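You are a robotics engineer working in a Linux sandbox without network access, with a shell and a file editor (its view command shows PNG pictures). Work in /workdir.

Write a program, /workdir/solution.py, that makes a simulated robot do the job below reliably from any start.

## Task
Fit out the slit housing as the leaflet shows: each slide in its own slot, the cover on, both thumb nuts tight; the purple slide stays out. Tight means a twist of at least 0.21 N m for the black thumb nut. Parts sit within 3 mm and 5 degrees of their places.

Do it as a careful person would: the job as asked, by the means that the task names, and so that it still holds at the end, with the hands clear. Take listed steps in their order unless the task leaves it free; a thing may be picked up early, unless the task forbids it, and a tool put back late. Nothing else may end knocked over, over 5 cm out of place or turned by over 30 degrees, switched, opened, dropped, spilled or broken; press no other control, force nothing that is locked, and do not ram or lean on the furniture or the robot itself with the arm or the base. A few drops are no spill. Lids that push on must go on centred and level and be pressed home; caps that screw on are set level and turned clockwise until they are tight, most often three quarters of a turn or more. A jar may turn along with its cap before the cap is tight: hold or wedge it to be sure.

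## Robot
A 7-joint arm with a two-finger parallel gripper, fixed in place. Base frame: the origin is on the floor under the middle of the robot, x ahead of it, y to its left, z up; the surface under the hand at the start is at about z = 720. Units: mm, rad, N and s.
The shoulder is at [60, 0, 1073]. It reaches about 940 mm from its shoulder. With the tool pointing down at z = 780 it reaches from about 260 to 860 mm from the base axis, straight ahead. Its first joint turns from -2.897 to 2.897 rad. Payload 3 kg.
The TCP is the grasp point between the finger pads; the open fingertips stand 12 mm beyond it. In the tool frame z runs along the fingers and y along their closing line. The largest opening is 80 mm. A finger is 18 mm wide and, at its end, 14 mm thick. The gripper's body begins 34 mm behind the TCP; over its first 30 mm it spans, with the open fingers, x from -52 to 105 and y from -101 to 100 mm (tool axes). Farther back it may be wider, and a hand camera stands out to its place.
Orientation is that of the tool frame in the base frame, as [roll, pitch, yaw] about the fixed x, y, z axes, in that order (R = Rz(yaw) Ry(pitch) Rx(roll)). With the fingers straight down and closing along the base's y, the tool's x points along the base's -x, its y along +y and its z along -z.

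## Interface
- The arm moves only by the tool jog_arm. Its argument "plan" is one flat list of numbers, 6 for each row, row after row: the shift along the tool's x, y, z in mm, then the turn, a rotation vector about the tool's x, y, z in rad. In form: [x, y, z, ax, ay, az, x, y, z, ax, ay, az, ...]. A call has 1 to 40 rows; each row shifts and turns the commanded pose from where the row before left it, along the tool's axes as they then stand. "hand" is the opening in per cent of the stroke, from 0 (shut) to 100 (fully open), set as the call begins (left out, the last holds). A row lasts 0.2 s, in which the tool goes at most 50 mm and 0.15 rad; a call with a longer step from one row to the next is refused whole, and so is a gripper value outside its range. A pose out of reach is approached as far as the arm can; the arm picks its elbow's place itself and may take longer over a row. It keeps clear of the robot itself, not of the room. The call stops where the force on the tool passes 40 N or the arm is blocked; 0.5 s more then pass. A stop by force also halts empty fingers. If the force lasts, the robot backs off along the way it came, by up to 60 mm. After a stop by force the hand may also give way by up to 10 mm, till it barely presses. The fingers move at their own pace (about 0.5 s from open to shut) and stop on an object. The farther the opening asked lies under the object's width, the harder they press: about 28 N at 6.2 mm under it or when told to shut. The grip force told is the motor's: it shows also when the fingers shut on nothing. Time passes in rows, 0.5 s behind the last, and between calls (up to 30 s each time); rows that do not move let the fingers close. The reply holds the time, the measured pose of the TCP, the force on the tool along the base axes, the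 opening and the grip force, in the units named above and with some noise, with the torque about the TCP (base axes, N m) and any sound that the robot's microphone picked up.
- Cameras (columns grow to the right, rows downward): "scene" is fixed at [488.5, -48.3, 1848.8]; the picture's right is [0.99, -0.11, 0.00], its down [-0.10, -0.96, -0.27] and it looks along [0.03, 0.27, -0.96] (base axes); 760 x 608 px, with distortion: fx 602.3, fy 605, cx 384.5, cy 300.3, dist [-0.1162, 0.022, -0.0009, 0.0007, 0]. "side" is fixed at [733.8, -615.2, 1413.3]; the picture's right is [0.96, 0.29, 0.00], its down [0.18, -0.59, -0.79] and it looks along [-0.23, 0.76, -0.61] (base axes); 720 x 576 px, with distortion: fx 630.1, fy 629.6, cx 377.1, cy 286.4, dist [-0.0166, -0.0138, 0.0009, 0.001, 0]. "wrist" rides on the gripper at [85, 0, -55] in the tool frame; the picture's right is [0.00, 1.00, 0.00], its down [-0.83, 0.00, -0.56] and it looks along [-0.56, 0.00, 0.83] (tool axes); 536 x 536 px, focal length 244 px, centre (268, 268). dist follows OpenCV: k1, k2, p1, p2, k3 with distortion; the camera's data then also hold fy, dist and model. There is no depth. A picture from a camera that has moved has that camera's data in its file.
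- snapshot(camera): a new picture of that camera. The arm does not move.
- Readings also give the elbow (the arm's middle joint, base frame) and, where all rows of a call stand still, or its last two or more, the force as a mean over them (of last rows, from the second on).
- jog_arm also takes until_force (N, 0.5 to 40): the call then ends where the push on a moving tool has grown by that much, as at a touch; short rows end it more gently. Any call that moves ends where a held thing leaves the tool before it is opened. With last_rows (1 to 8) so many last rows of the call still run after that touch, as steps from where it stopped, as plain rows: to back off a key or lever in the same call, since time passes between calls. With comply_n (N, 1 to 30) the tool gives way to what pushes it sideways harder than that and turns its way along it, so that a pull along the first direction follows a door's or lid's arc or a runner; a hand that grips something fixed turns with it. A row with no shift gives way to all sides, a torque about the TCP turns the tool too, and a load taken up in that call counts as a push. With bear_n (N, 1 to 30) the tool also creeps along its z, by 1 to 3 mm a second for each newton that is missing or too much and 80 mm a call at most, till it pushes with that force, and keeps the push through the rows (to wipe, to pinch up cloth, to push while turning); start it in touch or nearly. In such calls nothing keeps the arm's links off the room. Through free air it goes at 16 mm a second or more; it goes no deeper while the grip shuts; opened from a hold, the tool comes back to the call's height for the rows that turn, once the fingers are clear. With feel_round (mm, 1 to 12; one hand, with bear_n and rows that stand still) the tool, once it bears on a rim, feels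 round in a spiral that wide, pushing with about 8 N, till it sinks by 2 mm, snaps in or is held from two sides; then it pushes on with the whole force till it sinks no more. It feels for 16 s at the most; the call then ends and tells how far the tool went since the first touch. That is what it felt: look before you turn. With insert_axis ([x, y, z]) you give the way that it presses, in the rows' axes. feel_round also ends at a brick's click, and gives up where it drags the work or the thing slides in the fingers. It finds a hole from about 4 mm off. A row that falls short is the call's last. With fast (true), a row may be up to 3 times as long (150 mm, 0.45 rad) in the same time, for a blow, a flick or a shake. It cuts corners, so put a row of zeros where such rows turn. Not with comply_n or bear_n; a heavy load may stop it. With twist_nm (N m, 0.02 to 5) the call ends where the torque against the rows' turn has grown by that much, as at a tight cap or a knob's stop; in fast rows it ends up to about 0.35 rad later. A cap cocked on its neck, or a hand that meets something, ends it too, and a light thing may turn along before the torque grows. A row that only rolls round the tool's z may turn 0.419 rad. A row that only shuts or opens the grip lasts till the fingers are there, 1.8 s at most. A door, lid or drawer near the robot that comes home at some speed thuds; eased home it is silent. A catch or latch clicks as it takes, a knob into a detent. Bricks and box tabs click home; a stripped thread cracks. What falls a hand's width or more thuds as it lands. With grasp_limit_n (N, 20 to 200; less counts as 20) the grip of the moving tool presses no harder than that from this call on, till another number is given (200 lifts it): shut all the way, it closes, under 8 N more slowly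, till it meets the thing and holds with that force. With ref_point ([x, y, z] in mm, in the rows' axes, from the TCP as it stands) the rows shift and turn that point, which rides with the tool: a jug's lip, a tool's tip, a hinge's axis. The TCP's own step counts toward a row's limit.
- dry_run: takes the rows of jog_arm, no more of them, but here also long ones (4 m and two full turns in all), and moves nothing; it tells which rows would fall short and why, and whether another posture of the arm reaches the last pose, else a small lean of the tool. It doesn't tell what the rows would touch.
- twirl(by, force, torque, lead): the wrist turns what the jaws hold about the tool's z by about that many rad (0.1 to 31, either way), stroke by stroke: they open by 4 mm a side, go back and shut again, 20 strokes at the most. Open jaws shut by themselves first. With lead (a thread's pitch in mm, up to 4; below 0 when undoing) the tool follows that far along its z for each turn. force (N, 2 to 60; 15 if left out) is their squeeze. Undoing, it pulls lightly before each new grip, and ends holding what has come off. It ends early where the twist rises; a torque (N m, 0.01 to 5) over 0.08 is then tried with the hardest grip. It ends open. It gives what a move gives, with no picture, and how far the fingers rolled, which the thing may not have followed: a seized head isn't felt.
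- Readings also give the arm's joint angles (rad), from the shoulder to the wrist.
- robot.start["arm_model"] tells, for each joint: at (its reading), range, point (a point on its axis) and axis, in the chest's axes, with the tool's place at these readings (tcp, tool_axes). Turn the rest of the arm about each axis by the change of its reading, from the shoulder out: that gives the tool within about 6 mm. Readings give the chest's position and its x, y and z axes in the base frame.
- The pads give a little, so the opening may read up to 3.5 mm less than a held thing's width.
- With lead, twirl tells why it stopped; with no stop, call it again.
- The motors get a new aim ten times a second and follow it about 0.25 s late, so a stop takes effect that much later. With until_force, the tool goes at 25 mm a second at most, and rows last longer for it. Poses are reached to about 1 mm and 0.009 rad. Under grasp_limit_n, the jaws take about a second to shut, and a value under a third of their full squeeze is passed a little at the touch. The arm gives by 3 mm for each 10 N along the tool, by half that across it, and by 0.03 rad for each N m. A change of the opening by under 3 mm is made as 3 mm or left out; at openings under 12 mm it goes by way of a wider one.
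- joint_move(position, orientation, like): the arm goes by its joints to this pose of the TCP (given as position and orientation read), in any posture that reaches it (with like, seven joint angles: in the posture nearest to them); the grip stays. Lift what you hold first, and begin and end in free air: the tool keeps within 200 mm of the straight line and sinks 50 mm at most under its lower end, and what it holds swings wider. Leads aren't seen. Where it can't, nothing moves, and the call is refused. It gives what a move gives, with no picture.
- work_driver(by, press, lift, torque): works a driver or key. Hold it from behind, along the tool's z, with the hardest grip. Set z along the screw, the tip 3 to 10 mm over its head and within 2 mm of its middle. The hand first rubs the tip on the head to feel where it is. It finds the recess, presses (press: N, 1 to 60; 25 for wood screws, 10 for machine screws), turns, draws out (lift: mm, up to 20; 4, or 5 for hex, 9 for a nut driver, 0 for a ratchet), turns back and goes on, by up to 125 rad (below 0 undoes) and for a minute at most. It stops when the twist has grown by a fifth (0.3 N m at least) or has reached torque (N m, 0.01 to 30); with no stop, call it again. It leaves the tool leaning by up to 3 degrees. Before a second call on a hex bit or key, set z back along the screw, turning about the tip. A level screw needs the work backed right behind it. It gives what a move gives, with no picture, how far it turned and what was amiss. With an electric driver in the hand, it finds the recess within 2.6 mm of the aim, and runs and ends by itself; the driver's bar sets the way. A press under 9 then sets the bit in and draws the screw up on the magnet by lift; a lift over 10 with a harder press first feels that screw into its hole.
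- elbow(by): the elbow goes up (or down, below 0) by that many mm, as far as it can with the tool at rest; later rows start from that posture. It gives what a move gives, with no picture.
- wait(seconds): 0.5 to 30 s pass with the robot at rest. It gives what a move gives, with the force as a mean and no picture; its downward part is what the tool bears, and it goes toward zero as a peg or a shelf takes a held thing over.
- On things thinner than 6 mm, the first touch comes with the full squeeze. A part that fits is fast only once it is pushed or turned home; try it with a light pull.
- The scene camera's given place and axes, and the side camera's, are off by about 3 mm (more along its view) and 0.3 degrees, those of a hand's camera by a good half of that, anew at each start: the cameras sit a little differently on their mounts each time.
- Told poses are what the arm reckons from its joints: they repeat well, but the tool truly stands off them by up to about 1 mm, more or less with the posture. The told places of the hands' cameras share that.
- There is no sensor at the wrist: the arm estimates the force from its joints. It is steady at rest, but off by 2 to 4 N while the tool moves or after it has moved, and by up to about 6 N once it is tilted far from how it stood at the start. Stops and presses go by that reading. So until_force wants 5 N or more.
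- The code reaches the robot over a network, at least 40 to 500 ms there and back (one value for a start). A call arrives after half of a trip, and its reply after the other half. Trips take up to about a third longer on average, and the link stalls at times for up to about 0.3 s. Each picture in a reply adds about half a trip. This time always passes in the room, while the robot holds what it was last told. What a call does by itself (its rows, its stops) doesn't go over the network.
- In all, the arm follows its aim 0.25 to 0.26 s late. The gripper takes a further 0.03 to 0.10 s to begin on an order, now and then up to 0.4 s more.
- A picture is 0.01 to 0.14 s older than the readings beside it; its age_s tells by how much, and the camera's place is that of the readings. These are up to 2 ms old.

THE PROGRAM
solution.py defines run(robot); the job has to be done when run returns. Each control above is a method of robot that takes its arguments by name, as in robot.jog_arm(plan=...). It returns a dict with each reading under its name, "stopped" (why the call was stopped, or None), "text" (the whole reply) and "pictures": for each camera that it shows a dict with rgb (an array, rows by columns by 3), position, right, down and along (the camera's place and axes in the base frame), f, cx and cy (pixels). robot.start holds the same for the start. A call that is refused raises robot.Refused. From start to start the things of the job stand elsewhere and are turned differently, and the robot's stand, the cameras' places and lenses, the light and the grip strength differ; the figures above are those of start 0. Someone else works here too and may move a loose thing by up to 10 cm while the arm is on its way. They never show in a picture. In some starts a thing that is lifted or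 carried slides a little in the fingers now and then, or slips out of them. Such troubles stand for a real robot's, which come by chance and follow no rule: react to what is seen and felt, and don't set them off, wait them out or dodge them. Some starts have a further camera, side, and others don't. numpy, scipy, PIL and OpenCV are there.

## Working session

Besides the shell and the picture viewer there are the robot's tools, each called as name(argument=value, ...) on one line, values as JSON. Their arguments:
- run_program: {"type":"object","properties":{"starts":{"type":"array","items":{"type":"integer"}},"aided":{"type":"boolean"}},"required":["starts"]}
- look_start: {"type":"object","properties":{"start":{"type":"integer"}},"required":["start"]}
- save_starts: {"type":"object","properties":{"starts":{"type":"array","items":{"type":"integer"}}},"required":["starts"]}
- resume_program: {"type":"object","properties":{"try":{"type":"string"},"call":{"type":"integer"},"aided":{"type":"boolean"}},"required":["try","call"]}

Start 0 reads:
clock: 0.0
position: [164.5, 389.2, 997.3]
orientation: [-3.14, 0.0, -3.14]
ft_force: [0.0, 0.0, 0.0]
wrist_torque: [0.0, 0.0, 0.0]
width: 80.0
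gripper_force: 0.1
joint angles: [1.293, -0.337, 0.016, 2.635, 0.007, 0.843, 1.302]
elbow: [52.0, -24.8, 1399.0]
chest position: [0.2, -0.1, 1072.9]
chest axes: [[1.0, 0.0002, 0.0], [-0.0002, 1.0, 0.0], [0.0, 0.0, 1.0]]
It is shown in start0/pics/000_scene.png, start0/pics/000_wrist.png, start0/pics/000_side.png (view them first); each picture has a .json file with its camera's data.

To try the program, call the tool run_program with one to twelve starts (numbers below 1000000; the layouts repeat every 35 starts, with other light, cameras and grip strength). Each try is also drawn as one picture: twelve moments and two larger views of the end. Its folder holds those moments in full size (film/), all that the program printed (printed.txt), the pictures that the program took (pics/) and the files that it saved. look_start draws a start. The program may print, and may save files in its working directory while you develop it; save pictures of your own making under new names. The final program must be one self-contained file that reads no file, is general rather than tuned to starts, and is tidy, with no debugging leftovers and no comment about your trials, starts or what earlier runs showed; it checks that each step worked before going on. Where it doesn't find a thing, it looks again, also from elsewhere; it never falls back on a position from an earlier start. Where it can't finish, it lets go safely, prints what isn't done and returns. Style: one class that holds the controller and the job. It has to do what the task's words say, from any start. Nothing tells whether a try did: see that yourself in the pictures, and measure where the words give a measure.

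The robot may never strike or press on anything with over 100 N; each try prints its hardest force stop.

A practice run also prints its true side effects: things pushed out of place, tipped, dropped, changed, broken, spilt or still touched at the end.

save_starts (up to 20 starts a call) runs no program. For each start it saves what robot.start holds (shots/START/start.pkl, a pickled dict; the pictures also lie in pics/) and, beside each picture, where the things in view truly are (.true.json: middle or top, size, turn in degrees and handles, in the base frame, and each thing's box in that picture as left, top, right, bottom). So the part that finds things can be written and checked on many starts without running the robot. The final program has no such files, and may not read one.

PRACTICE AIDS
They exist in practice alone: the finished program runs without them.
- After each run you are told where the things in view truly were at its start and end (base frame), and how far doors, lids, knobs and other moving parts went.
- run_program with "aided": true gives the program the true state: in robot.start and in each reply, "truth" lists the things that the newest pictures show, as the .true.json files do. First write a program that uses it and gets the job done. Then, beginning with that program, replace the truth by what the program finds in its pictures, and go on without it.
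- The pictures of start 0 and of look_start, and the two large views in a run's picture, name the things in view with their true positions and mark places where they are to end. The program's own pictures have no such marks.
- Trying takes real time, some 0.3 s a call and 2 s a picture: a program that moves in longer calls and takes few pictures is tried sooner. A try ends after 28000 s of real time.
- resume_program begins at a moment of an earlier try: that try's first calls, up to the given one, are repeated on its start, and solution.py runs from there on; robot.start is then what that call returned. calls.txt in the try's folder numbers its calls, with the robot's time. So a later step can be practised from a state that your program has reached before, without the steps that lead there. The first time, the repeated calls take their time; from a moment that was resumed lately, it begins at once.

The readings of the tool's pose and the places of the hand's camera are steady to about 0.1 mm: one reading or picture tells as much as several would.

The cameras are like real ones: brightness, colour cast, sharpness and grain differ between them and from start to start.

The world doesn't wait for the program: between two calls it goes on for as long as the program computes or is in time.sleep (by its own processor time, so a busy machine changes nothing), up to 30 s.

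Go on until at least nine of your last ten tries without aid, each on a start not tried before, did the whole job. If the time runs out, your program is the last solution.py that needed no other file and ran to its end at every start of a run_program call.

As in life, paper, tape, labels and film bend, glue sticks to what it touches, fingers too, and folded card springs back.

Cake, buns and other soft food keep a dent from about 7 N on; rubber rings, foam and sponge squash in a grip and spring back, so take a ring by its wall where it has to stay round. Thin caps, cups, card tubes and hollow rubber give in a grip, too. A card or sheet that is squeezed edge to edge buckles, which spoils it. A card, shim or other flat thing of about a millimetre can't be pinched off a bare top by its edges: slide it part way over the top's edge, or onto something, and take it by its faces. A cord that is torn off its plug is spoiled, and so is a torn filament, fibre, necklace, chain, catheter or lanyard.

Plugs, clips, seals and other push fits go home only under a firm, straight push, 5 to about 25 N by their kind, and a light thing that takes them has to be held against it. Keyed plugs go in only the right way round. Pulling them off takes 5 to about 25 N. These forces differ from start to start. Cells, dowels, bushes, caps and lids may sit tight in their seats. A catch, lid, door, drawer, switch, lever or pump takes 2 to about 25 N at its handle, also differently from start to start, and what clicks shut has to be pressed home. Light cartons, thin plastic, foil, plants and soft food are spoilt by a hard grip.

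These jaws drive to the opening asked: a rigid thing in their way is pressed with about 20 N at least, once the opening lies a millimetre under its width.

```bash
cd /workdir; ls -laR . | head -50; for f in start0/pics/*.json; do echo $f; cat $f; echo; done; nproc; free -g; python3 -c "import cv2, numpy, scipy; print(cv2.__version__, numpy.__version__, scipy.__version__)"
```

```text
.:
total 16
drwxr-xr-x  4 agent agent 4096 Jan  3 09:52 .
drwxr-xr-x 22 root  root  4096 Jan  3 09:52 ..
drwxr-xr-x  2 agent agent 4096 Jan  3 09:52 pics
drwxr-xr-x  3 agent agent 4096 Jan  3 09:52 start0

./pics:
total 8
drwxr-xr-x 2 agent agent 4096 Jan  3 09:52 .
drwxr-xr-x 4 agent agent 4096 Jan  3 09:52 ..

./start0:
total 12
drwxr-xr-x 3 agent agent 4096 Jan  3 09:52 .
drwxr-xr-x 4 agent agent 4096 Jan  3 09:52 ..
drwxr-xr-x 2 agent agent 4096 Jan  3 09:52 pics

./start0/pics:
total 1692
drwxr-xr-x 2 agent agent   4096 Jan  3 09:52 .
drwxr-xr-x 3 agent agent   4096 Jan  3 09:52 ..
-rw-r--r-- 1 agent agent    274 Jan  1  1970 000_scene.json
-rw-r--r-- 1 agent agent 751922 Jan  1  1970 000_scene.png
-rw-r--r-- 1 agent agent    274 Jan  1  1970 000_side.json
-rw-r--r-- 1 agent agent 563754 Jan  1  1970 000_side.png
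-rw-r--r-- 1 agent agent    189 Jan  1  1970 000_wrist.json
-rw-r--r-- 1 agent agent 391012 Jan  1  1970 000_wrist.png
start0/pics/000_scene.json
{"position": [488.5, -48.3, 1848.8], "right": [0.9944, -0.1058, 0.0], "down": [-0.1018, -0.9568, -0.2722], "along": [0.0288, 0.2707, -0.9622], "f": 602.3, "cx": 384.5, "cy": 300.3, "fy": 605.0, "dist": [-0.1162, 0.022, -0.0009, 0.0007, 0], "model": "radial", "age_s": 0.026}
start0/pics/000_side.json
{"position": [733.8, -615.2, 1413.3], "right": [0.9579, 0.2872, 0.0], "down": [0.1762, -0.5876, -0.7897], "along": [-0.2268, 0.7565, -0.6135], "f": 630.1, "cx": 377.1, "cy": 286.4, "fy": 629.6, "dist": [-0.0166, -0.0138, 0.0009, 0.001, 0], "model": "radial", "age_s": 0.025}
start0/pics/000_wrist.json
{"position": [80.3, 388.3, 1052.3], "right": [-0.0015, 1.0, -0.001], "down": [0.8264, 0.0018, 0.5631], "along": [0.5631, 0.0, -0.8264], "f": 244.4, "cx": 268.0, "cy": 268.0, "age_s": 0.032}
2
               total        used        free      shared  buff/cache   available
Mem:               3           0           3           0           0           3
Swap:              0           0           0
4.12.0 2.3.5 1.16.1
```

View /workdir/start0/pics/000_scene.png

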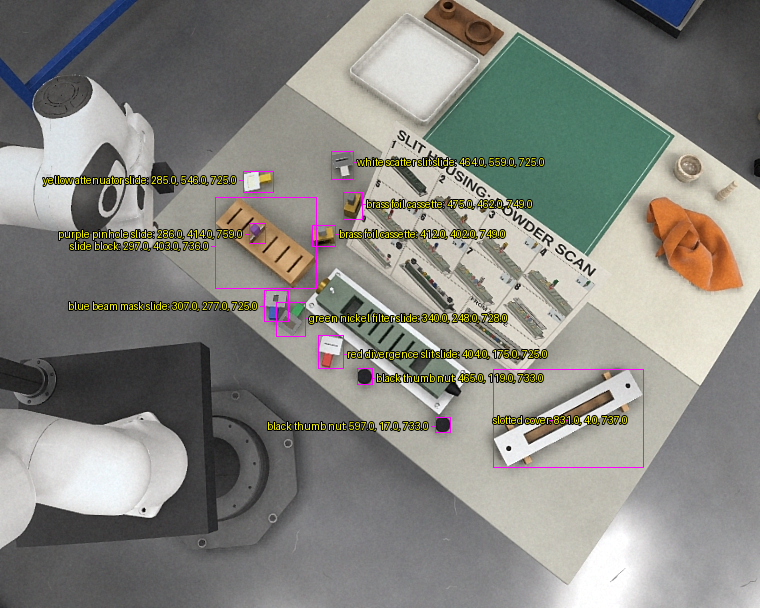

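View /workdir/start0/pics/000_wrist.png

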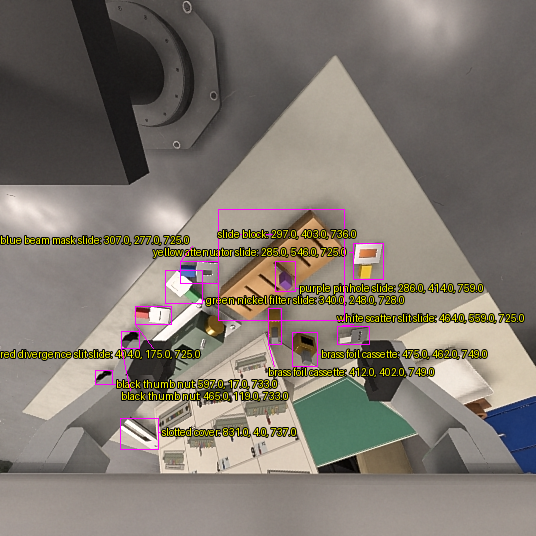

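View /workdir/start0/pics/000_side.png

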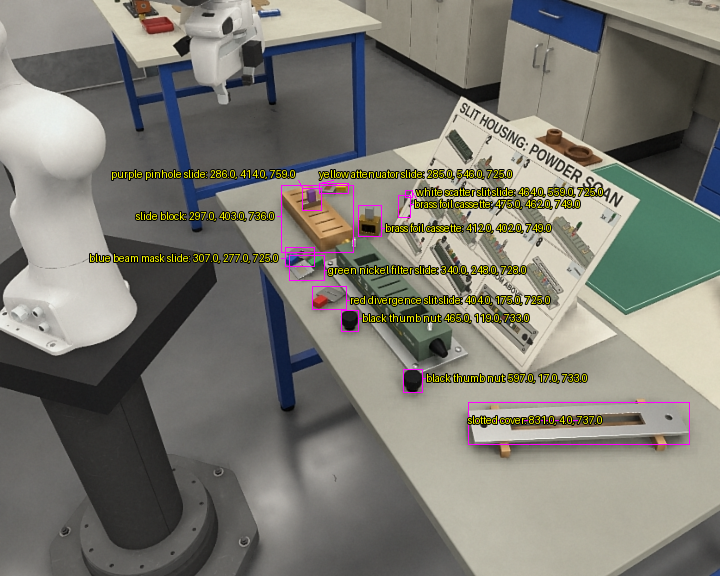

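save_starts(starts=[0,1,2,3,4,5,6,7,8,9,10,11,12,13,14,15,16,17,18,19])

```text
shots/0: start.pkl, pics/000_scene.true.json, pics/000_wrist.true.json, pics/000_side.true.json
shots/1: start.pkl, pics/000_scene.true.json, pics/000_wrist.true.json, pics/000_side.true.json
shots/2: start.pkl, pics/000_scene.true.json, pics/000_wrist.true.json, pics/000_side.true.json
shots/3: start.pkl, pics/000_scene.true.json, pics/000_wrist.true.json, pics/000_side.true.json
shots/4: start.pkl, pics/000_scene.true.json, pics/000_wrist.true.json, pics/000_side.true.json
shots/5: start.pkl, pics/000_scene.true.json, pics/000_wrist.true.json, pics/000_side.true.json
shots/6: start.pkl, pics/000_scene.true.json, pics/000_wrist.true.json, pics/000_side.true.json
shots/7: start.pkl, pics/000_scene.true.json, pics/000_wrist.true.json, pics/000_side.true.json
shots/8: start.pkl, pics/000_scene.true.json, pics/000_wrist.true.json, pics/000_side.true.json
shots/9: start.pkl, pics/000_scene.true.json, pics/000_wrist.true.json, pics/000_side.true.json
shots/10: start.pkl, pics/000_scene.true.json, pics/000_wrist.true.json, pics/000_side.true.json
shots/11: start.pkl, pics/000_scene.true.json, pics/000_wrist.true.json, pics/000_side.true.json
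shots/12: start.pkl, pics/000_scene.true.json, pics/000_wrist.true.json, pics/000_side.true.json
shots/13: start.pkl, pics/000_scene.true.json, pics/000_wrist.true.json, pics/000_side.true.json
shots/14: start.pkl, pics/000_scene.true.json, pics/000_wrist.true.json, pics/000_side.true.json
shots/15: start.pkl, pics/000_scene.true.json, pics/000_wrist.true.json, pics/000_side.true.json
shots/16: start.pkl, pics/000_scene.true.json, pics/000_wrist.true.json, pics/000_side.true.json
shots/17: start.pkl, pics/000_scene.true.json, pics/000_wrist.true.json, pics/000_side.true.json
shots/18: start.pkl, pics/000_scene.true.json, pics/000_wrist.true.json, pics/000_side.true.json
shots/19: start.pkl, pics/000_scene.true.json, pics/000_wrist.true.json, pics/000_side.true.json
```

look_start(start=1)

```text
clock: 0.0
position: [375.8, 125.0, 1091.4]
orientation: [-3.142, 0.0, 3.141]
ft_force: [0.0, 0.0, 0.0]
wrist_torque: [0.0, 0.0, 0.0]
width: 79.9
gripper_force: 0.1
joint angles: [0.506, -0.684, -0.113, 2.646, -0.079, 1.176, 0.447]
elbow: [-55.0, -74.1, 1369.9]
chest position: [-0.0, 0.2, 1073.1]
chest axes: [[1.0, 0.0002, 0.0], [-0.0002, 1.0, 0.0], [0.0, 0.0, 1.0]]
pictures: runs/002_start1/pics/000_scene.png, runs/002_start1/pics/000_wrist.png, runs/002_start1/pics/000_side.png
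```

save_starts(starts=[20,21,22,23,24,25,26,27,28,29,30,31,32,33,34])

```text
shots/20: start.pkl, pics/000_scene.true.json, pics/000_wrist.true.json, pics/000_side.true.json
shots/21: start.pkl, pics/000_scene.true.json, pics/000_wrist.true.json, pics/000_side.true.json
shots/22: start.pkl, pics/000_scene.true.json, pics/000_wrist.true.json, pics/000_side.true.json
shots/23: start.pkl, pics/000_scene.true.json, pics/000_wrist.true.json, pics/000_side.true.json
shots/24: start.pkl, pics/000_scene.true.json, pics/000_wrist.true.json, pics/000_side.true.json
shots/25: start.pkl, pics/000_scene.true.json, pics/000_wrist.true.json, pics/000_side.true.json
shots/26: start.pkl, pics/000_scene.true.json, pics/000_wrist.true.json, pics/000_side.true.json
shots/27: start.pkl, pics/000_scene.true.json, pics/000_wrist.true.json, pics/000_side.true.json
shots/28: start.pkl, pics/000_scene.true.json, pics/000_wrist.true.json, pics/000_side.true.json
shots/29: start.pkl, pics/000_scene.true.json, pics/000_wrist.true.json, pics/000_side.true.json
shots/30: start.pkl, pics/000_scene.true.json, pics/000_wrist.true.json, pics/000_side.true.json
shots/31: start.pkl, pics/000_scene.true.json, pics/000_wrist.true.json, pics/000_side.true.json
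shots/32: start.pkl, pics/000_scene.true.json, pics/000_wrist.true.json, pics/000_side.true.json
shots/33: start.pkl, pics/000_scene.true.json, pics/000_wrist.true.json, pics/000_side.true.json
shots/34: start.pkl, pics/000_scene.true.json, pics/000_wrist.true.json, pics/000_side.true.json
```

```bash
cd /workdir; ls -R shots/0; cat shots/0/pics/000_scene.true.json; python3 -c "
import pickle
d=pickle.load(open('shots/0/start.pkl','rb'))
for k,v in d.items():
    if k=='pictures':
        for c,p in v.items(): print(c,{a:(b if a!='rgb' else b.shape) for a,b in p.items()})
    else: print(k,v)
"
```

```text
shots/0:
pics
start.pkl

shots/0/pics:
000_scene.json
000_scene.png
000_scene.true.json
000_side.json
000_side.png
000_side.true.json
000_wrist.json
000_wrist.png
000_wrist.true.json
{"time_s": 0.0, "things": [{"name": "yellow attenuator slide", "centre": [285.0, 546.0, 725.0], "size": [12.0, 40.0, 59.0], "yaw": 3.0, "tilt": 83, "foot_top_z": [716.0, 735.0], "box": [243, 171, 273, 192]}, {"name": "green nickel filter slide", "centre": [340.0, 248.0, 728.0], "size": [12.0, 40.0, 59.0], "yaw": 48.0, "tilt": 77, "foot_top_z": [716.0, 740.0], "box": [276, 302, 305, 336]}, {"name": "red divergence slit slide", "centre": [404.0, 175.0, 725.0], "size": [12.0, 40.0, 59.0], "yaw": -108.0, "tilt": 83, "foot_top_z": [716.0, 735.0], "box": [318, 335, 343, 368]}, {"name": "blue beam mask slide", "centre": [307.0, 277.0, 725.0], "size": [12.0, 40.0, 59.0], "yaw": -100.0, "tilt": 83, "foot_top_z": [716.0, 735.0], "box": [264, 290, 288, 321]}, {"name": "white scatter slit slide", "centre": [464.0, 559.0, 725.0], "size": [12.0, 40.0, 59.0], "yaw": -84.0, "tilt": 83, "foot_top_z": [716.0, 735.0], "box": [331, 151, 353, 179]}, {"name": "brass foil cassette", "centre": [412.0, 402.0, 749.0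], "size": [22.0, 40.0, 59.0], "yaw": -86.0, "tilt": 0, "foot_top_z": [720.0, 779.0], "box": [312, 225, 335, 246]}, {"name": "brass foil cassette", "centre": [475.0, 462.0, 749.0], "size": [22.0, 40.0, 59.0], "yaw": -25.0, "tilt": 0, "foot_top_z": [720.0, 779.0], "box": [343, 192, 362, 219]}, {"name": "slotted cover", "centre": [831.0, 4.0, 737.0], "size": [290.0, 54.0, 6.0], "yaw": 19.0, "tilt": 0, "foot_top_z": [734.0, 740.0], "box": [493, 369, 643, 467]}, {"name": "black thumb nut", "centre": [597.0, 17.0, 733.0], "size": [28.0, 28.0, 26.0], "yaw": 156.0, "tilt": 0, "foot_top_z": [720.0, 746.0], "box": [435, 417, 450, 432]}, {"name": "black thumb nut", "centre": [465.0, 119.0, 733.0], "size": [28.0, 28.0, 26.0], "yaw": 67.0, "tilt": 0, "foot_top_z": [720.0, 746.0], "box": [357, 368, 372, 384]}, {"name": "purple pinhole slide", "centre": [286.0, 414.0, 759.0], "size": [12.0, 40.0, 59.0], "yaw": -45.0, "tilt": 0, "foot_top_z": [730.0, 789.0], "box": [249, 223, 265, 243]}, {"name": "slide block", "centre": [297.0, 403.0, 736.0], "size": [200.0, 70.0, 32.0], "yaw": -45.0, "tilt": 0, "foot_top_z": [720.0, 752.0], "box": [215, 197, 316, 288]}]}stopped None
text clock: 0.0
position: [164.5, 389.2, 997.3]
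orientation: [-3.14, 0.0, -3.14]
ft_force: [0.0, 0.0, 0.0]
wrist_torque: [0.0, 0.0, 0.0]
width: 80.0
gripper_force: 0.1
joint angles: [1.293, -0.337, 0.016, 2.635, 0.007, 0.843, 1.302]
elbow: [52.0, -24.8, 1399.0]
chest position: [0.2, -0.1, 1072.9]
chest axes: [[1.0, 0.0002, 0.0], [-0.0002, 1.0, 0.0], [0.0, 0.0, 1.0]]
clock 0.0
position [164.5, 389.2, 997.3]
orientation [-3.14, 0.0, -3.14]
ft_force [0.0, 0.0, 0.0]
wrist_torque [0.0, 0.0, 0.0]
width 80.0
gripper_force 0.1
joint angles [1.293, -0.337, 0.016, 2.635, 0.007, 0.843, 1.302]
elbow [52.0, -24.8, 1399.0]
chest position [0.2, -0.1, 1072.9]
chest axes [[1.0, 0.0002, 0.0], [-0.0002, 1.0, 0.0], [0.0, 0.0, 1.0]]
scene {'position': array([ 488.5,  -48.3, 1848.8]), 'right': array([ 0.9944, -0.1058,  0.    ]), 'down': array([-0.1018, -0.9568, -0.2722]), 'along': array([ 0.0288,  0.2707, -0.9622]), 'f': 602.3, 'cx': 384.5, 'cy': 300.3, 'fy': 605.0, 'dist': array([-0.1162,  0.022 , -0.0009,  0.0007,  0.    ]), 'model': 'radial', 'age_s': 0.026, 'rgb': (608, 760, 3)}
wrist {'position': array([  80.3,  388.3, 1052.3]), 'right': array([-0.0015,  1.    , -0.001 ]), 'down': array([0.8264, 0.0018, 0.5631]), 'along': array([ 0.5631,  0.    , -0.8264]), 'f': 244.4, 'cx': 268.0, 'cy': 268.0, 'age_s': 0.032, 'rgb': (536, 536, 3)}
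side {'position': array([ 733.8, -615.2, 1413.3]), 'right': array([0.9579, 0.2872, 0.    ]), 'down': array([ 0.1762, -0.5876, -0.7897]), 'along': array([-0.2268,  0.7565, -0.6135]), 'f': 630.1, 'cx': 377.1, 'cy': 286.4, 'fy': 629.6, 'dist': array([-0.0166, -0.0138,  0.0009,  0.001 ,  0.    ]), 'model': 'radial', 'age_s': 0.025, 'rgb': (576, 720, 3)}
arm_model {'at': [1.29277, -0.33598, 0.01536, 2.6358, 0.00663, 0.84282, 1.30184], 'range': [[-2.86234, 2.86234], [-1.72788, 1.72788], [-2.86234, 2.86234], [0.10472, 3.03687], [-2.86234, 2.86234], [-0.57596, 3.12414], [-3.64774, 2.07694]], 'point': [[60.0, 0.0, 0.0], [60.0, 0.0, 0.0], [31.4, -100.2, 298.3], [51.6, -25.0, 325.5], [141.4, 304.4, 131.3], [141.4, 304.4, 131.3], [164.7, 389.1, 24.2]], 'axis': [[0.0, 0.0, 1.0], [-0.9616, 0.2744, 0.0], [-0.0905, -0.3171, 0.9441], [-0.9655, 0.2605, -0.0051], [0.1975, 0.7192, -0.6661], [-0.9643, 0.2647, -0.0002], [-0.0001, -0.001, -1.0]], 'slides': [False, False, False, False, False, False, False], 'tcp': [164.7, 389.0, -75.8], 'tool_axes': [[-1.0, -0.0011, 0.0001], [-0.0011, 1.0, -0.001], [-0.0001, -0.001, -1.0]]}
```

View /workdir/runs/002_start1/pics/000_scene.png

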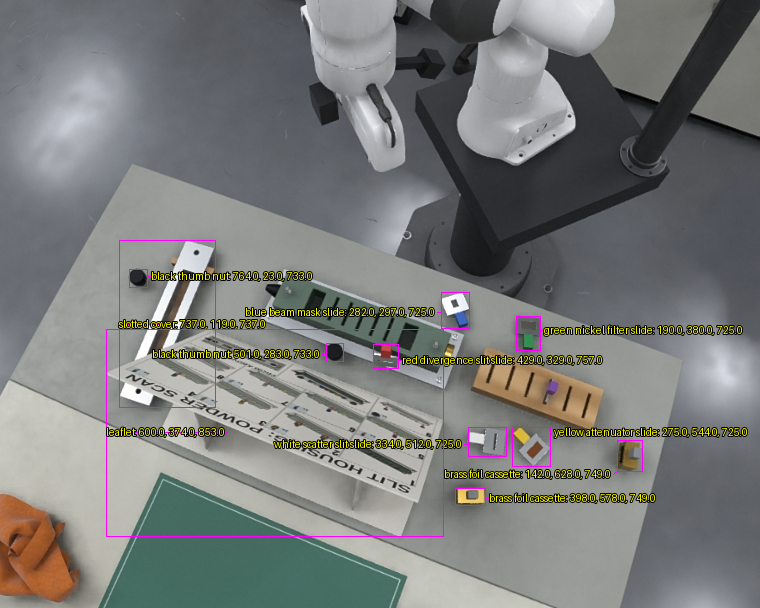

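```bash
cd /workdir; mkdir -p v; cat > show_truth.py <<'E'
import json,sys
for s in range(35):
    seen={}
    for c in ['scene','side','wrist']:
        try: d=json.load(open(f'shots/{s}/pics/000_{c}.true.json'))
        except: continue
        for t in d['things']:
            seen.setdefault((t['name'],tuple(t['centre'])),[t,[]])[1].append(c[:2])
    print('== start',s)
    for k in sorted(seen):
        t,c=seen[k]
        print('  ',t['name'],t['centre'],t['size'],t['yaw'],t['tilt'],t['foot_top_z'],''.join(c),{a:b for a,b in t.items() if a not in('name','centre','size','yaw','tilt','foot_top_z','box')} or '')
E
python3 show_truth.py | head -120
python3 -c "
import cv2,numpy as np
for c in ['scene','side']:
  for k in range(0,35,6):
    ims=[cv2.resize(cv2.imread(f'shots/{s}/pics/000_{c}.png'),(760,608)) if s<35 else np.zeros((608,760,3),np.uint8) for s in range(k,k+6)]
    for i,im in enumerate(ims): cv2.putText(im,str(k+i),(5,30),0,1,(0,0,255),2)
    cv2.imwrite(f'v/{c}_{k}.png',np.vstack([np.hstack(ims[:3]),np.hstack(ims[3:])]))
"
```

```text
== start 0
   black thumb nut [465.0, 119.0, 733.0] [28.0, 28.0, 26.0] 67.0 0 [720.0, 746.0] scsiwr 
   black thumb nut [597.0, 17.0, 733.0] [28.0, 28.0, 26.0] 156.0 0 [720.0, 746.0] scsiwr 
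   blue beam mask slide [307.0, 277.0, 725.0] [12.0, 40.0, 59.0] -100.0 83 [716.0, 735.0] scsiwr 
   brass foil cassette [412.0, 402.0, 749.0] [22.0, 40.0, 59.0] -86.0 0 [720.0, 779.0] scsiwr 
   brass foil cassette [475.0, 462.0, 749.0] [22.0, 40.0, 59.0] -25.0 0 [720.0, 779.0] scsiwr 
   green nickel filter slide [340.0, 248.0, 728.0] [12.0, 40.0, 59.0] 48.0 77 [716.0, 740.0] scsiwr 
   purple pinhole slide [286.0, 414.0, 759.0] [12.0, 40.0, 59.0] -45.0 0 [730.0, 789.0] scsiwr 
   red divergence slit slide [404.0, 175.0, 725.0] [12.0, 40.0, 59.0] -108.0 83 [716.0, 735.0] scsiwr 
   slide block [297.0, 403.0, 736.0] [200.0, 70.0, 32.0] -45.0 0 [720.0, 752.0] scsiwr 
   slotted cover [831.0, 4.0, 737.0] [290.0, 54.0, 6.0] 19.0 0 [734.0, 740.0] scsiwr 
   white scatter slit slide [464.0, 559.0, 725.0] [12.0, 40.0, 59.0] -84.0 83 [716.0, 735.0] scsiwr 
   yellow attenuator slide [285.0, 546.0, 725.0] [12.0, 40.0, 59.0] 3.0 83 [716.0, 735.0] scsiwr 
== start 1
   black thumb nut [501.0, 283.0, 733.0] [28.0, 28.0, 26.0] -168.0 0 [720.0, 746.0] scsiwr 
   black thumb nut [764.0, 23.0, 733.0] [28.0, 28.0, 26.0] 55.0 0 [720.0, 746.0] scsiwr 
   blue beam mask slide [282.0, 297.0, 725.0] [12.0, 40.0, 59.0] 84.0 83 [716.0, 735.0] scsiwr 
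   brass foil cassette [142.0, 628.0, 749.0] [22.0, 40.0, 59.0] 143.0 0 [720.0, 779.0] scsiwr 
   brass foil cassette [398.0, 578.0, 749.0] [22.0, 40.0, 59.0] 66.0 0 [720.0, 779.0] scsiwr 
   green nickel filter slide [190.0, 380.0, 725.0] [12.0, 40.0, 59.0] 61.0 83 [716.0, 735.0] scsiwr 
   leaflet [600.0, 374.0, 853.0] [420.0, 193.0, 265.0] -45.0 0 [720.0, 985.0] scsiwr 
   red divergence slit slide [429.0, 329.0, 757.0] [12.0, 40.0, 59.0] -123.0 14 [727.0, 787.0] scsiwr 
   slotted cover [737.0, 119.0, 737.0] [290.0, 54.0, 6.0] 50.0 0 [734.0, 740.0] scsiwr 
   white scatter slit slide [334.0, 512.0, 725.0] [12.0, 40.0, 59.0] -33.0 83 [716.0, 735.0] scsiwr 
   yellow attenuator slide [275.0, 544.0, 725.0] [12.0, 40.0, 59.0] -71.0 83 [716.0, 735.0] scsiwr 
== start 2
   black thumb nut [502.0, 133.0, 733.0] [28.0, 28.0, 26.0] 103.0 0 [720.0, 746.0] scsiwr 
   black thumb nut [831.0, 163.0, 733.0] [28.0, 28.0, 26.0] -95.0 0 [720.0, 746.0] scsiwr 
   blue beam mask slide [373.0, 662.0, 725.0] [12.0, 40.0, 59.0] -157.0 83 [716.0, 735.0] scsiwr 
   brass foil cassette [175.0, 505.0, 749.0] [22.0, 40.0, 59.0] -125.0 0 [720.0, 779.0] scsiwr 
   brass foil cassette [268.0, 681.0, 749.0] [22.0, 40.0, 59.0] 83.0 0 [720.0, 779.0] scsiwr 
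   cover rest [672.0, 125.0, 727.0] [80.0, 222.0, 14.0] -39.0 0 [720.0, 734.0] scsiwr 
   green nickel filter slide [327.0, 362.0, 732.0] [12.0, 40.0, 59.0] 45.0 81 [716.0, 748.0] scsiwr 
   leaflet [553.0, 453.0, 853.0] [420.0, 193.0, 265.0] -41.0 0 [720.0, 985.0] scsiwr 
   purple pinhole slide [215.0, 556.0, 759.0] [12.0, 40.0, 59.0] -45.0 0 [730.0, 789.0] scsiwr 
   red divergence slit slide [79.0, 611.0, 725.0] [12.0, 40.0, 59.0] 96.0 83 [716.0, 735.0] scsiwr 
   slide block [226.0, 544.0, 736.0] [200.0, 70.0, 32.0] -45.0 0 [720.0, 752.0] scsiwr 
   slotted cover [672.0, 125.0, 737.0] [290.0, 54.0, 6.0] 51.0 0 [734.0, 740.0] scsiwr 
   white scatter slit slide [426.0, 191.0, 725.0] [12.0, 40.0, 59.0] -123.0 83 [716.0, 735.0] scsiwr 
   yellow attenuator slide [333.0, 243.0, 725.0] [12.0, 40.0, 59.0] 74.0 81 [714.0, 736.0] scsiwr 
== start 3
   black thumb nut [391.0, 194.0, 733.0] [28.0, 28.0, 26.0] -48.0 0 [720.0, 746.0] scsiwr 
   black thumb nut [447.0, 169.0, 733.0] [28.0, 28.0, 26.0] 111.0 0 [720.0, 746.0] scsiwr 
   blue beam mask slide [310.0, 303.0, 727.0] [12.0, 40.0, 59.0] 45.0 90 [717.0, 737.0] scsiwr 
   brass foil cassette [38.0, 527.0, 749.0] [22.0, 40.0, 59.0] 54.0 0 [720.0, 779.0] scsiwr 
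   brass foil cassette [359.0, 585.0, 749.0] [22.0, 40.0, 59.0] -147.0 0 [720.0, 779.0] scsiwr 
   green nickel filter slide [151.0, 388.0, 725.0] [12.0, 40.0, 59.0] -61.0 83 [716.0, 735.0] scsiwr 
   purple pinhole slide [180.0, 520.0, 759.0] [12.0, 40.0, 59.0] -45.0 0 [730.0, 789.0] scsiwr 
   red divergence slit slide [265.0, 584.0, 725.0] [12.0, 40.0, 59.0] 27.0 83 [716.0, 735.0] scsiwr 
   slide block [191.0, 509.0, 736.0] [200.0, 70.0, 32.0] -45.0 0 [720.0, 752.0] scsiwr 
   slotted cover [741.0, 107.0, 737.0] [290.0, 54.0, 6.0] 56.0 0 [734.0, 740.0] scsiwr 
   white scatter slit slide [239.0, 320.0, 725.0] [12.0, 40.0, 59.0] -90.0 83 [716.0, 735.0] scsiwr 
   yellow attenuator slide [352.0, 240.0, 725.0] [12.0, 40.0, 59.0] 140.0 83 [716.0, 735.0] scsiwr 
== start 4
   black thumb nut [405.0, 343.0, 733.0] [28.0, 28.0, 26.0] 3.0 0 [720.0, 746.0] scsiwr 
   black thumb nut [502.0, 423.0, 733.0] [28.0, 28.0, 26.0] 57.0 0 [720.0, 746.0] scsiwr 
   blue beam mask slide [222.0, 780.0, 725.0] [12.0, 40.0, 59.0] 124.0 83 [716.0, 735.0] scsiwr 
   brass foil cassette [159.0, 566.0, 749.0] [22.0, 40.0, 59.0] 173.0 0 [720.0, 779.0] scsiwr 
   brass foil cassette [274.0, 680.0, 749.0] [22.0, 40.0, 59.0] 11.0 0 [720.0, 779.0] scsiwr 
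   cover rest [682.0, 303.0, 727.0] [80.0, 222.0, 14.0] -49.0 0 [720.0, 734.0] scsiwr 
   green nickel filter slide [315.0, 802.0, 725.0] [12.0, 40.0, 59.0] -59.0 83 [716.0, 735.0] scsiwr 
   leaflet [529.0, 586.0, 853.0] [420.0, 193.0, 265.0] -45.0 0 [720.0, 985.0] scsiwr 
   red divergence slit slide [33.0, 722.0, 725.0] [12.0, 40.0, 59.0] 109.0 83 [716.0, 735.0] scsiwr 
   slotted cover [682.0, 303.0, 737.0] [290.0, 54.0, 6.0] 41.0 0 [734.0, 740.0] scsiwr 
   white scatter slit slide [219.0, 528.0, 728.0] [12.0, 40.0, 59.0] 10.0 90 [716.0, 740.0] scsiwr 
   yellow attenuator slide [318.0, 607.0, 728.0] [12.0, 40.0, 59.0] -135.0 93 [719.0, 738.0] scsiwr 
== start 5
   black thumb nut [543.0, -128.0, 733.0] [28.0, 28.0, 26.0] -174.0 0 [720.0, 746.0] scsiwr 
   black thumb nut [569.0, -180.0, 733.0] [28.0, 28.0, 26.0] 29.0 0 [720.0, 746.0] scsiwr 
   blue beam mask slide [743.0, 99.0, 725.0] [12.0, 40.0, 59.0] 26.0 83 [716.0, 735.0] scsiwr 
   brass foil cassette [569.0, 331.0, 749.0] [22.0, 40.0, 59.0] 9.0 0 [720.0, 779.0] scsiwr 
   brass foil cassette [890.0, 214.0, 749.0] [22.0, 40.0, 59.0] -20.0 0 [720.0, 779.0] scsiwr 
   green nickel filter slide [753.0, 314.0, 725.0] [12.0, 40.0, 59.0] -80.0 83 [716.0, 735.0] scsiwr 
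   red divergence slit slide [552.0, 278.0, 725.0] [12.0, 40.0, 59.0] -34.0 83 [716.0, 735.0] scsiwr 
   slotted cover [721.0, -470.0, 737.0] [290.0, 54.0, 6.0] 12.0 0 [734.0, 740.0] scsiwr 
   white scatter slit slide [566.0, 42.0, 725.0] [12.0, 40.0, 59.0] -101.0 83 [716.0, 735.0] scsiwr 
   yellow attenuator slide [796.0, 186.0, 725.0] [12.0, 40.0, 59.0] 53.0 83 [716.0, 735.0] scsiwr 
== start 6
   black thumb nut [529.0, 227.0, 733.0] [28.0, 28.0, 26.0] 142.0 0 [720.0, 746.0] scsiwr 
   black thumb nut [928.0, -63.0, 733.0] [28.0, 28.0, 26.0] -19.0 0 [720.0, 746.0] scsiwr 
   blue beam mask slide [211.0, 515.0, 725.0] [12.0, 40.0, 59.0] -37.0 83 [716.0, 735.0] scsiwr 
   brass foil cassette [331.0, 390.0, 749.0] [22.0, 40.0, 59.0] 64.0 0 [720.0, 779.0] scsiwr 
   brass foil cassette [454.0, 503.0, 749.0] [22.0, 40.0, 59.0] -32.0 0 [720.0, 779.0] scsiwr 
   green nickel filter slide [497.0, 571.0, 725.0] [12.0, 40.0, 59.0] 156.0 83 [716.0, 735.0] scsiwr 
   purple pinhole slide [356.0, 485.0, 759.0] [12.0, 40.0, 59.0] -45.0 0 [730.0, 789.0] scsiwr 
   red divergence slit slide [485.0, 413.0, 727.0] [12.0, 40.0, 59.0] -45.0 90 [718.0, 737.0] scsiwr 
   slide block [368.0, 474.0, 736.0] [200.0, 70.0, 32.0] -45.0 0 [720.0, 752.0] scsiwr 
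   slotted cover [884.0, 116.0, 737.0] [290.0, 54.0, 6.0] 44.0 0 [734.0, 740.0] scsiwr 
   white scatter slit slide [385.0, 322.0, 725.0] [12.0, 40.0, 59.0] -108.0 83 [716.0, 735.0] scsiwr 
   yellow attenuator slide [279.0, 446.0, 725.0] [12.0, 40.0, 59.0] -111.0 83 [716.0, 735.0] scsiwr 
== start 7
   black thumb nut [499.0, 245.0, 733.0] [28.0, 28.0, 26.0] 84.0 0 [720.0, 746.0] scsiwr 
   black thumb nut [587.0, 167.0, 733.0] [28.0, 28.0, 26.0] 82.0 0 [720.0, 746.0] scsiwr 
   blue beam mask slide [442.0, 497.0, 749.0] [12.0, 40.0, 59.0] 54.0 12 [719.0, 779.0] scsiwr 
   brass foil cassette [250.0, 476.0, 749.0] [22.0, 40.0, 59.0] 125.0 0 [720.0, 779.0] scsiwr 
   brass foil cassette [407.0, 334.0, 749.0] [22.0, 40.0, 59.0] -112.0 0 [720.0, 779.0] scsiwr 
   green nickel filter slide [256.0, 656.0, 725.0] [12.0, 40.0, 59.0] 4.0 83 [716.0, 735.0] scsiwr 
   leaflet [705.0, 381.0, 853.0] [420.0, 193.0, 265.0] -50.0 0 [720.0, 985.0] scsiwr 
   purple pinhole slide [338.0, 526.0, 759.0] [12.0, 40.0, 59.0] -36.0 0 [730.0, 789.0] scsiwr 
   red divergence slit slide [457.0, 617.0, 725.0] [12.0, 40.0, 59.0] 143.0 83 [716.0, 735.0] scsiwr 
   slide block [351.0, 516.0, 736.0] [200.0, 70.0, 32.0] -36.0 0 [720.0, 752.0] scsiwr 
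   slotted cover [861.0, 108.0, 737.0] [290.0, 54.0, 6.0] 29.0 0 [734.0, 740.0] scsiwr 
   white scatter slit slide [171.0, 547.0, 725.0] [12.0, 40.0, 59.0] -131.0 83 [716.0, 735.0] scsiwr 
   yellow attenuator slide [312.0, 413.0, 725.0] [12.0, 40.0, 59.0] -70.0 83 [716.0, 735.0] scsiwr 
== start 8
   black thumb nut [406.0, 517.0, 733.0] [28.0, 28.0, 26.0] -62.0 0 [720.0, 746.0] scsiwr 
   black thumb nut [439.0, 629.0, 733.0] [28.0, 28.0, 26.0] -160.0 0 [720.0, 746.0] scsiwr 
   blue beam mask slide [-37.0, 776.0, 725.0] [12.0, 40.0, 59.0] 43.0 83 [716.0, 735.0] scsiwr 
   brass foil cassette [-71.0, 692.0, 749.0] [22.0, 40.0, 59.0] -160.0 0 [720.0, 779.0] scsiwr 
   brass foil cassette [17.0, 692.0, 749.0] [22.0, 40.0, 59.0] -93.0 0 [720.0, 779.0] scsiwr 
   cover rest [594.0, 644.0, 727.0] [80.0, 222.0, 14.0] 14.0 0 [720.0, 734.0] scsiwr 
   green nickel filter slide [193.0, 475.0, 725.0] [12.0, 40.0, 59.0] 5.0 83 [716.0, 735.0] scsiwr 
   leaflet [260.0, 789.0, 853.0] [420.0, 193.0, 265.0] 0.0 0 [720.0, 985.0] scsiwr 
   red divergence slit slide [308.0, 663.0, 729.0] [12.0, 40.0, 59.0] -143.0 76 [716.0, 742.0] scsiwr 
   slotted cover [594.0, 644.0, 737.0] [290.0, 54.0, 6.0] 104.0 0 [734.0, 740.0] scsiwr 
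   white scatter slit slide [293.0, 534.0, 727.0] [12.0, 40.0, 59.0] 90.0 89 [717.0, 738.0] scsiwr 
   yellow attenuator slide [182.0, 533.0, 728.0] [12.0, 40.0, 59.0] 94.0 90 [718.0, 738.0] scsiwr 
== start 9
   black thumb nut [558.0, 57.0, 733.0] [28.0, 28.0, 26.0] 93.0 0 [720.0, 746.0] scsiwr 
   black thumb nut [774.0, -41.0, 733.0] [28.0, 28.0, 26.0] -23.0 0 [720.0, 746.0] scsiwr Traceback (most recent call last):
  File "/workdir/show_truth.py", line 12, in <module>
    print('  ',t['name'],t['centre'],t['size'],t['yaw'],t['tilt'],t['foot_top_z'],''.join(c),{a:b for a,b in t.items() if a not in('name','centre','size','yaw','tilt','foot_top_z','box')} or '')
    ~~~~~^^^^^^^^^^^^^^^^^^^^^^^^^^^^^^^^^^^^^^^^^^^^^^^^^^^^^^^^^^^^^^^^^^^^^^^^^^^^^^^^^^^^^^^^^^^^^^^^^^^^^^^^^^^^^^^^^^^^^^^^^^^^^^^^^^^^^^^^^^^^^^^^^^^^^^^^^^^^^^^^^^^^^^^^^^^^^^^^^^^^^^^^^
BrokenPipeError: [Errno 32] Broken pipe
```

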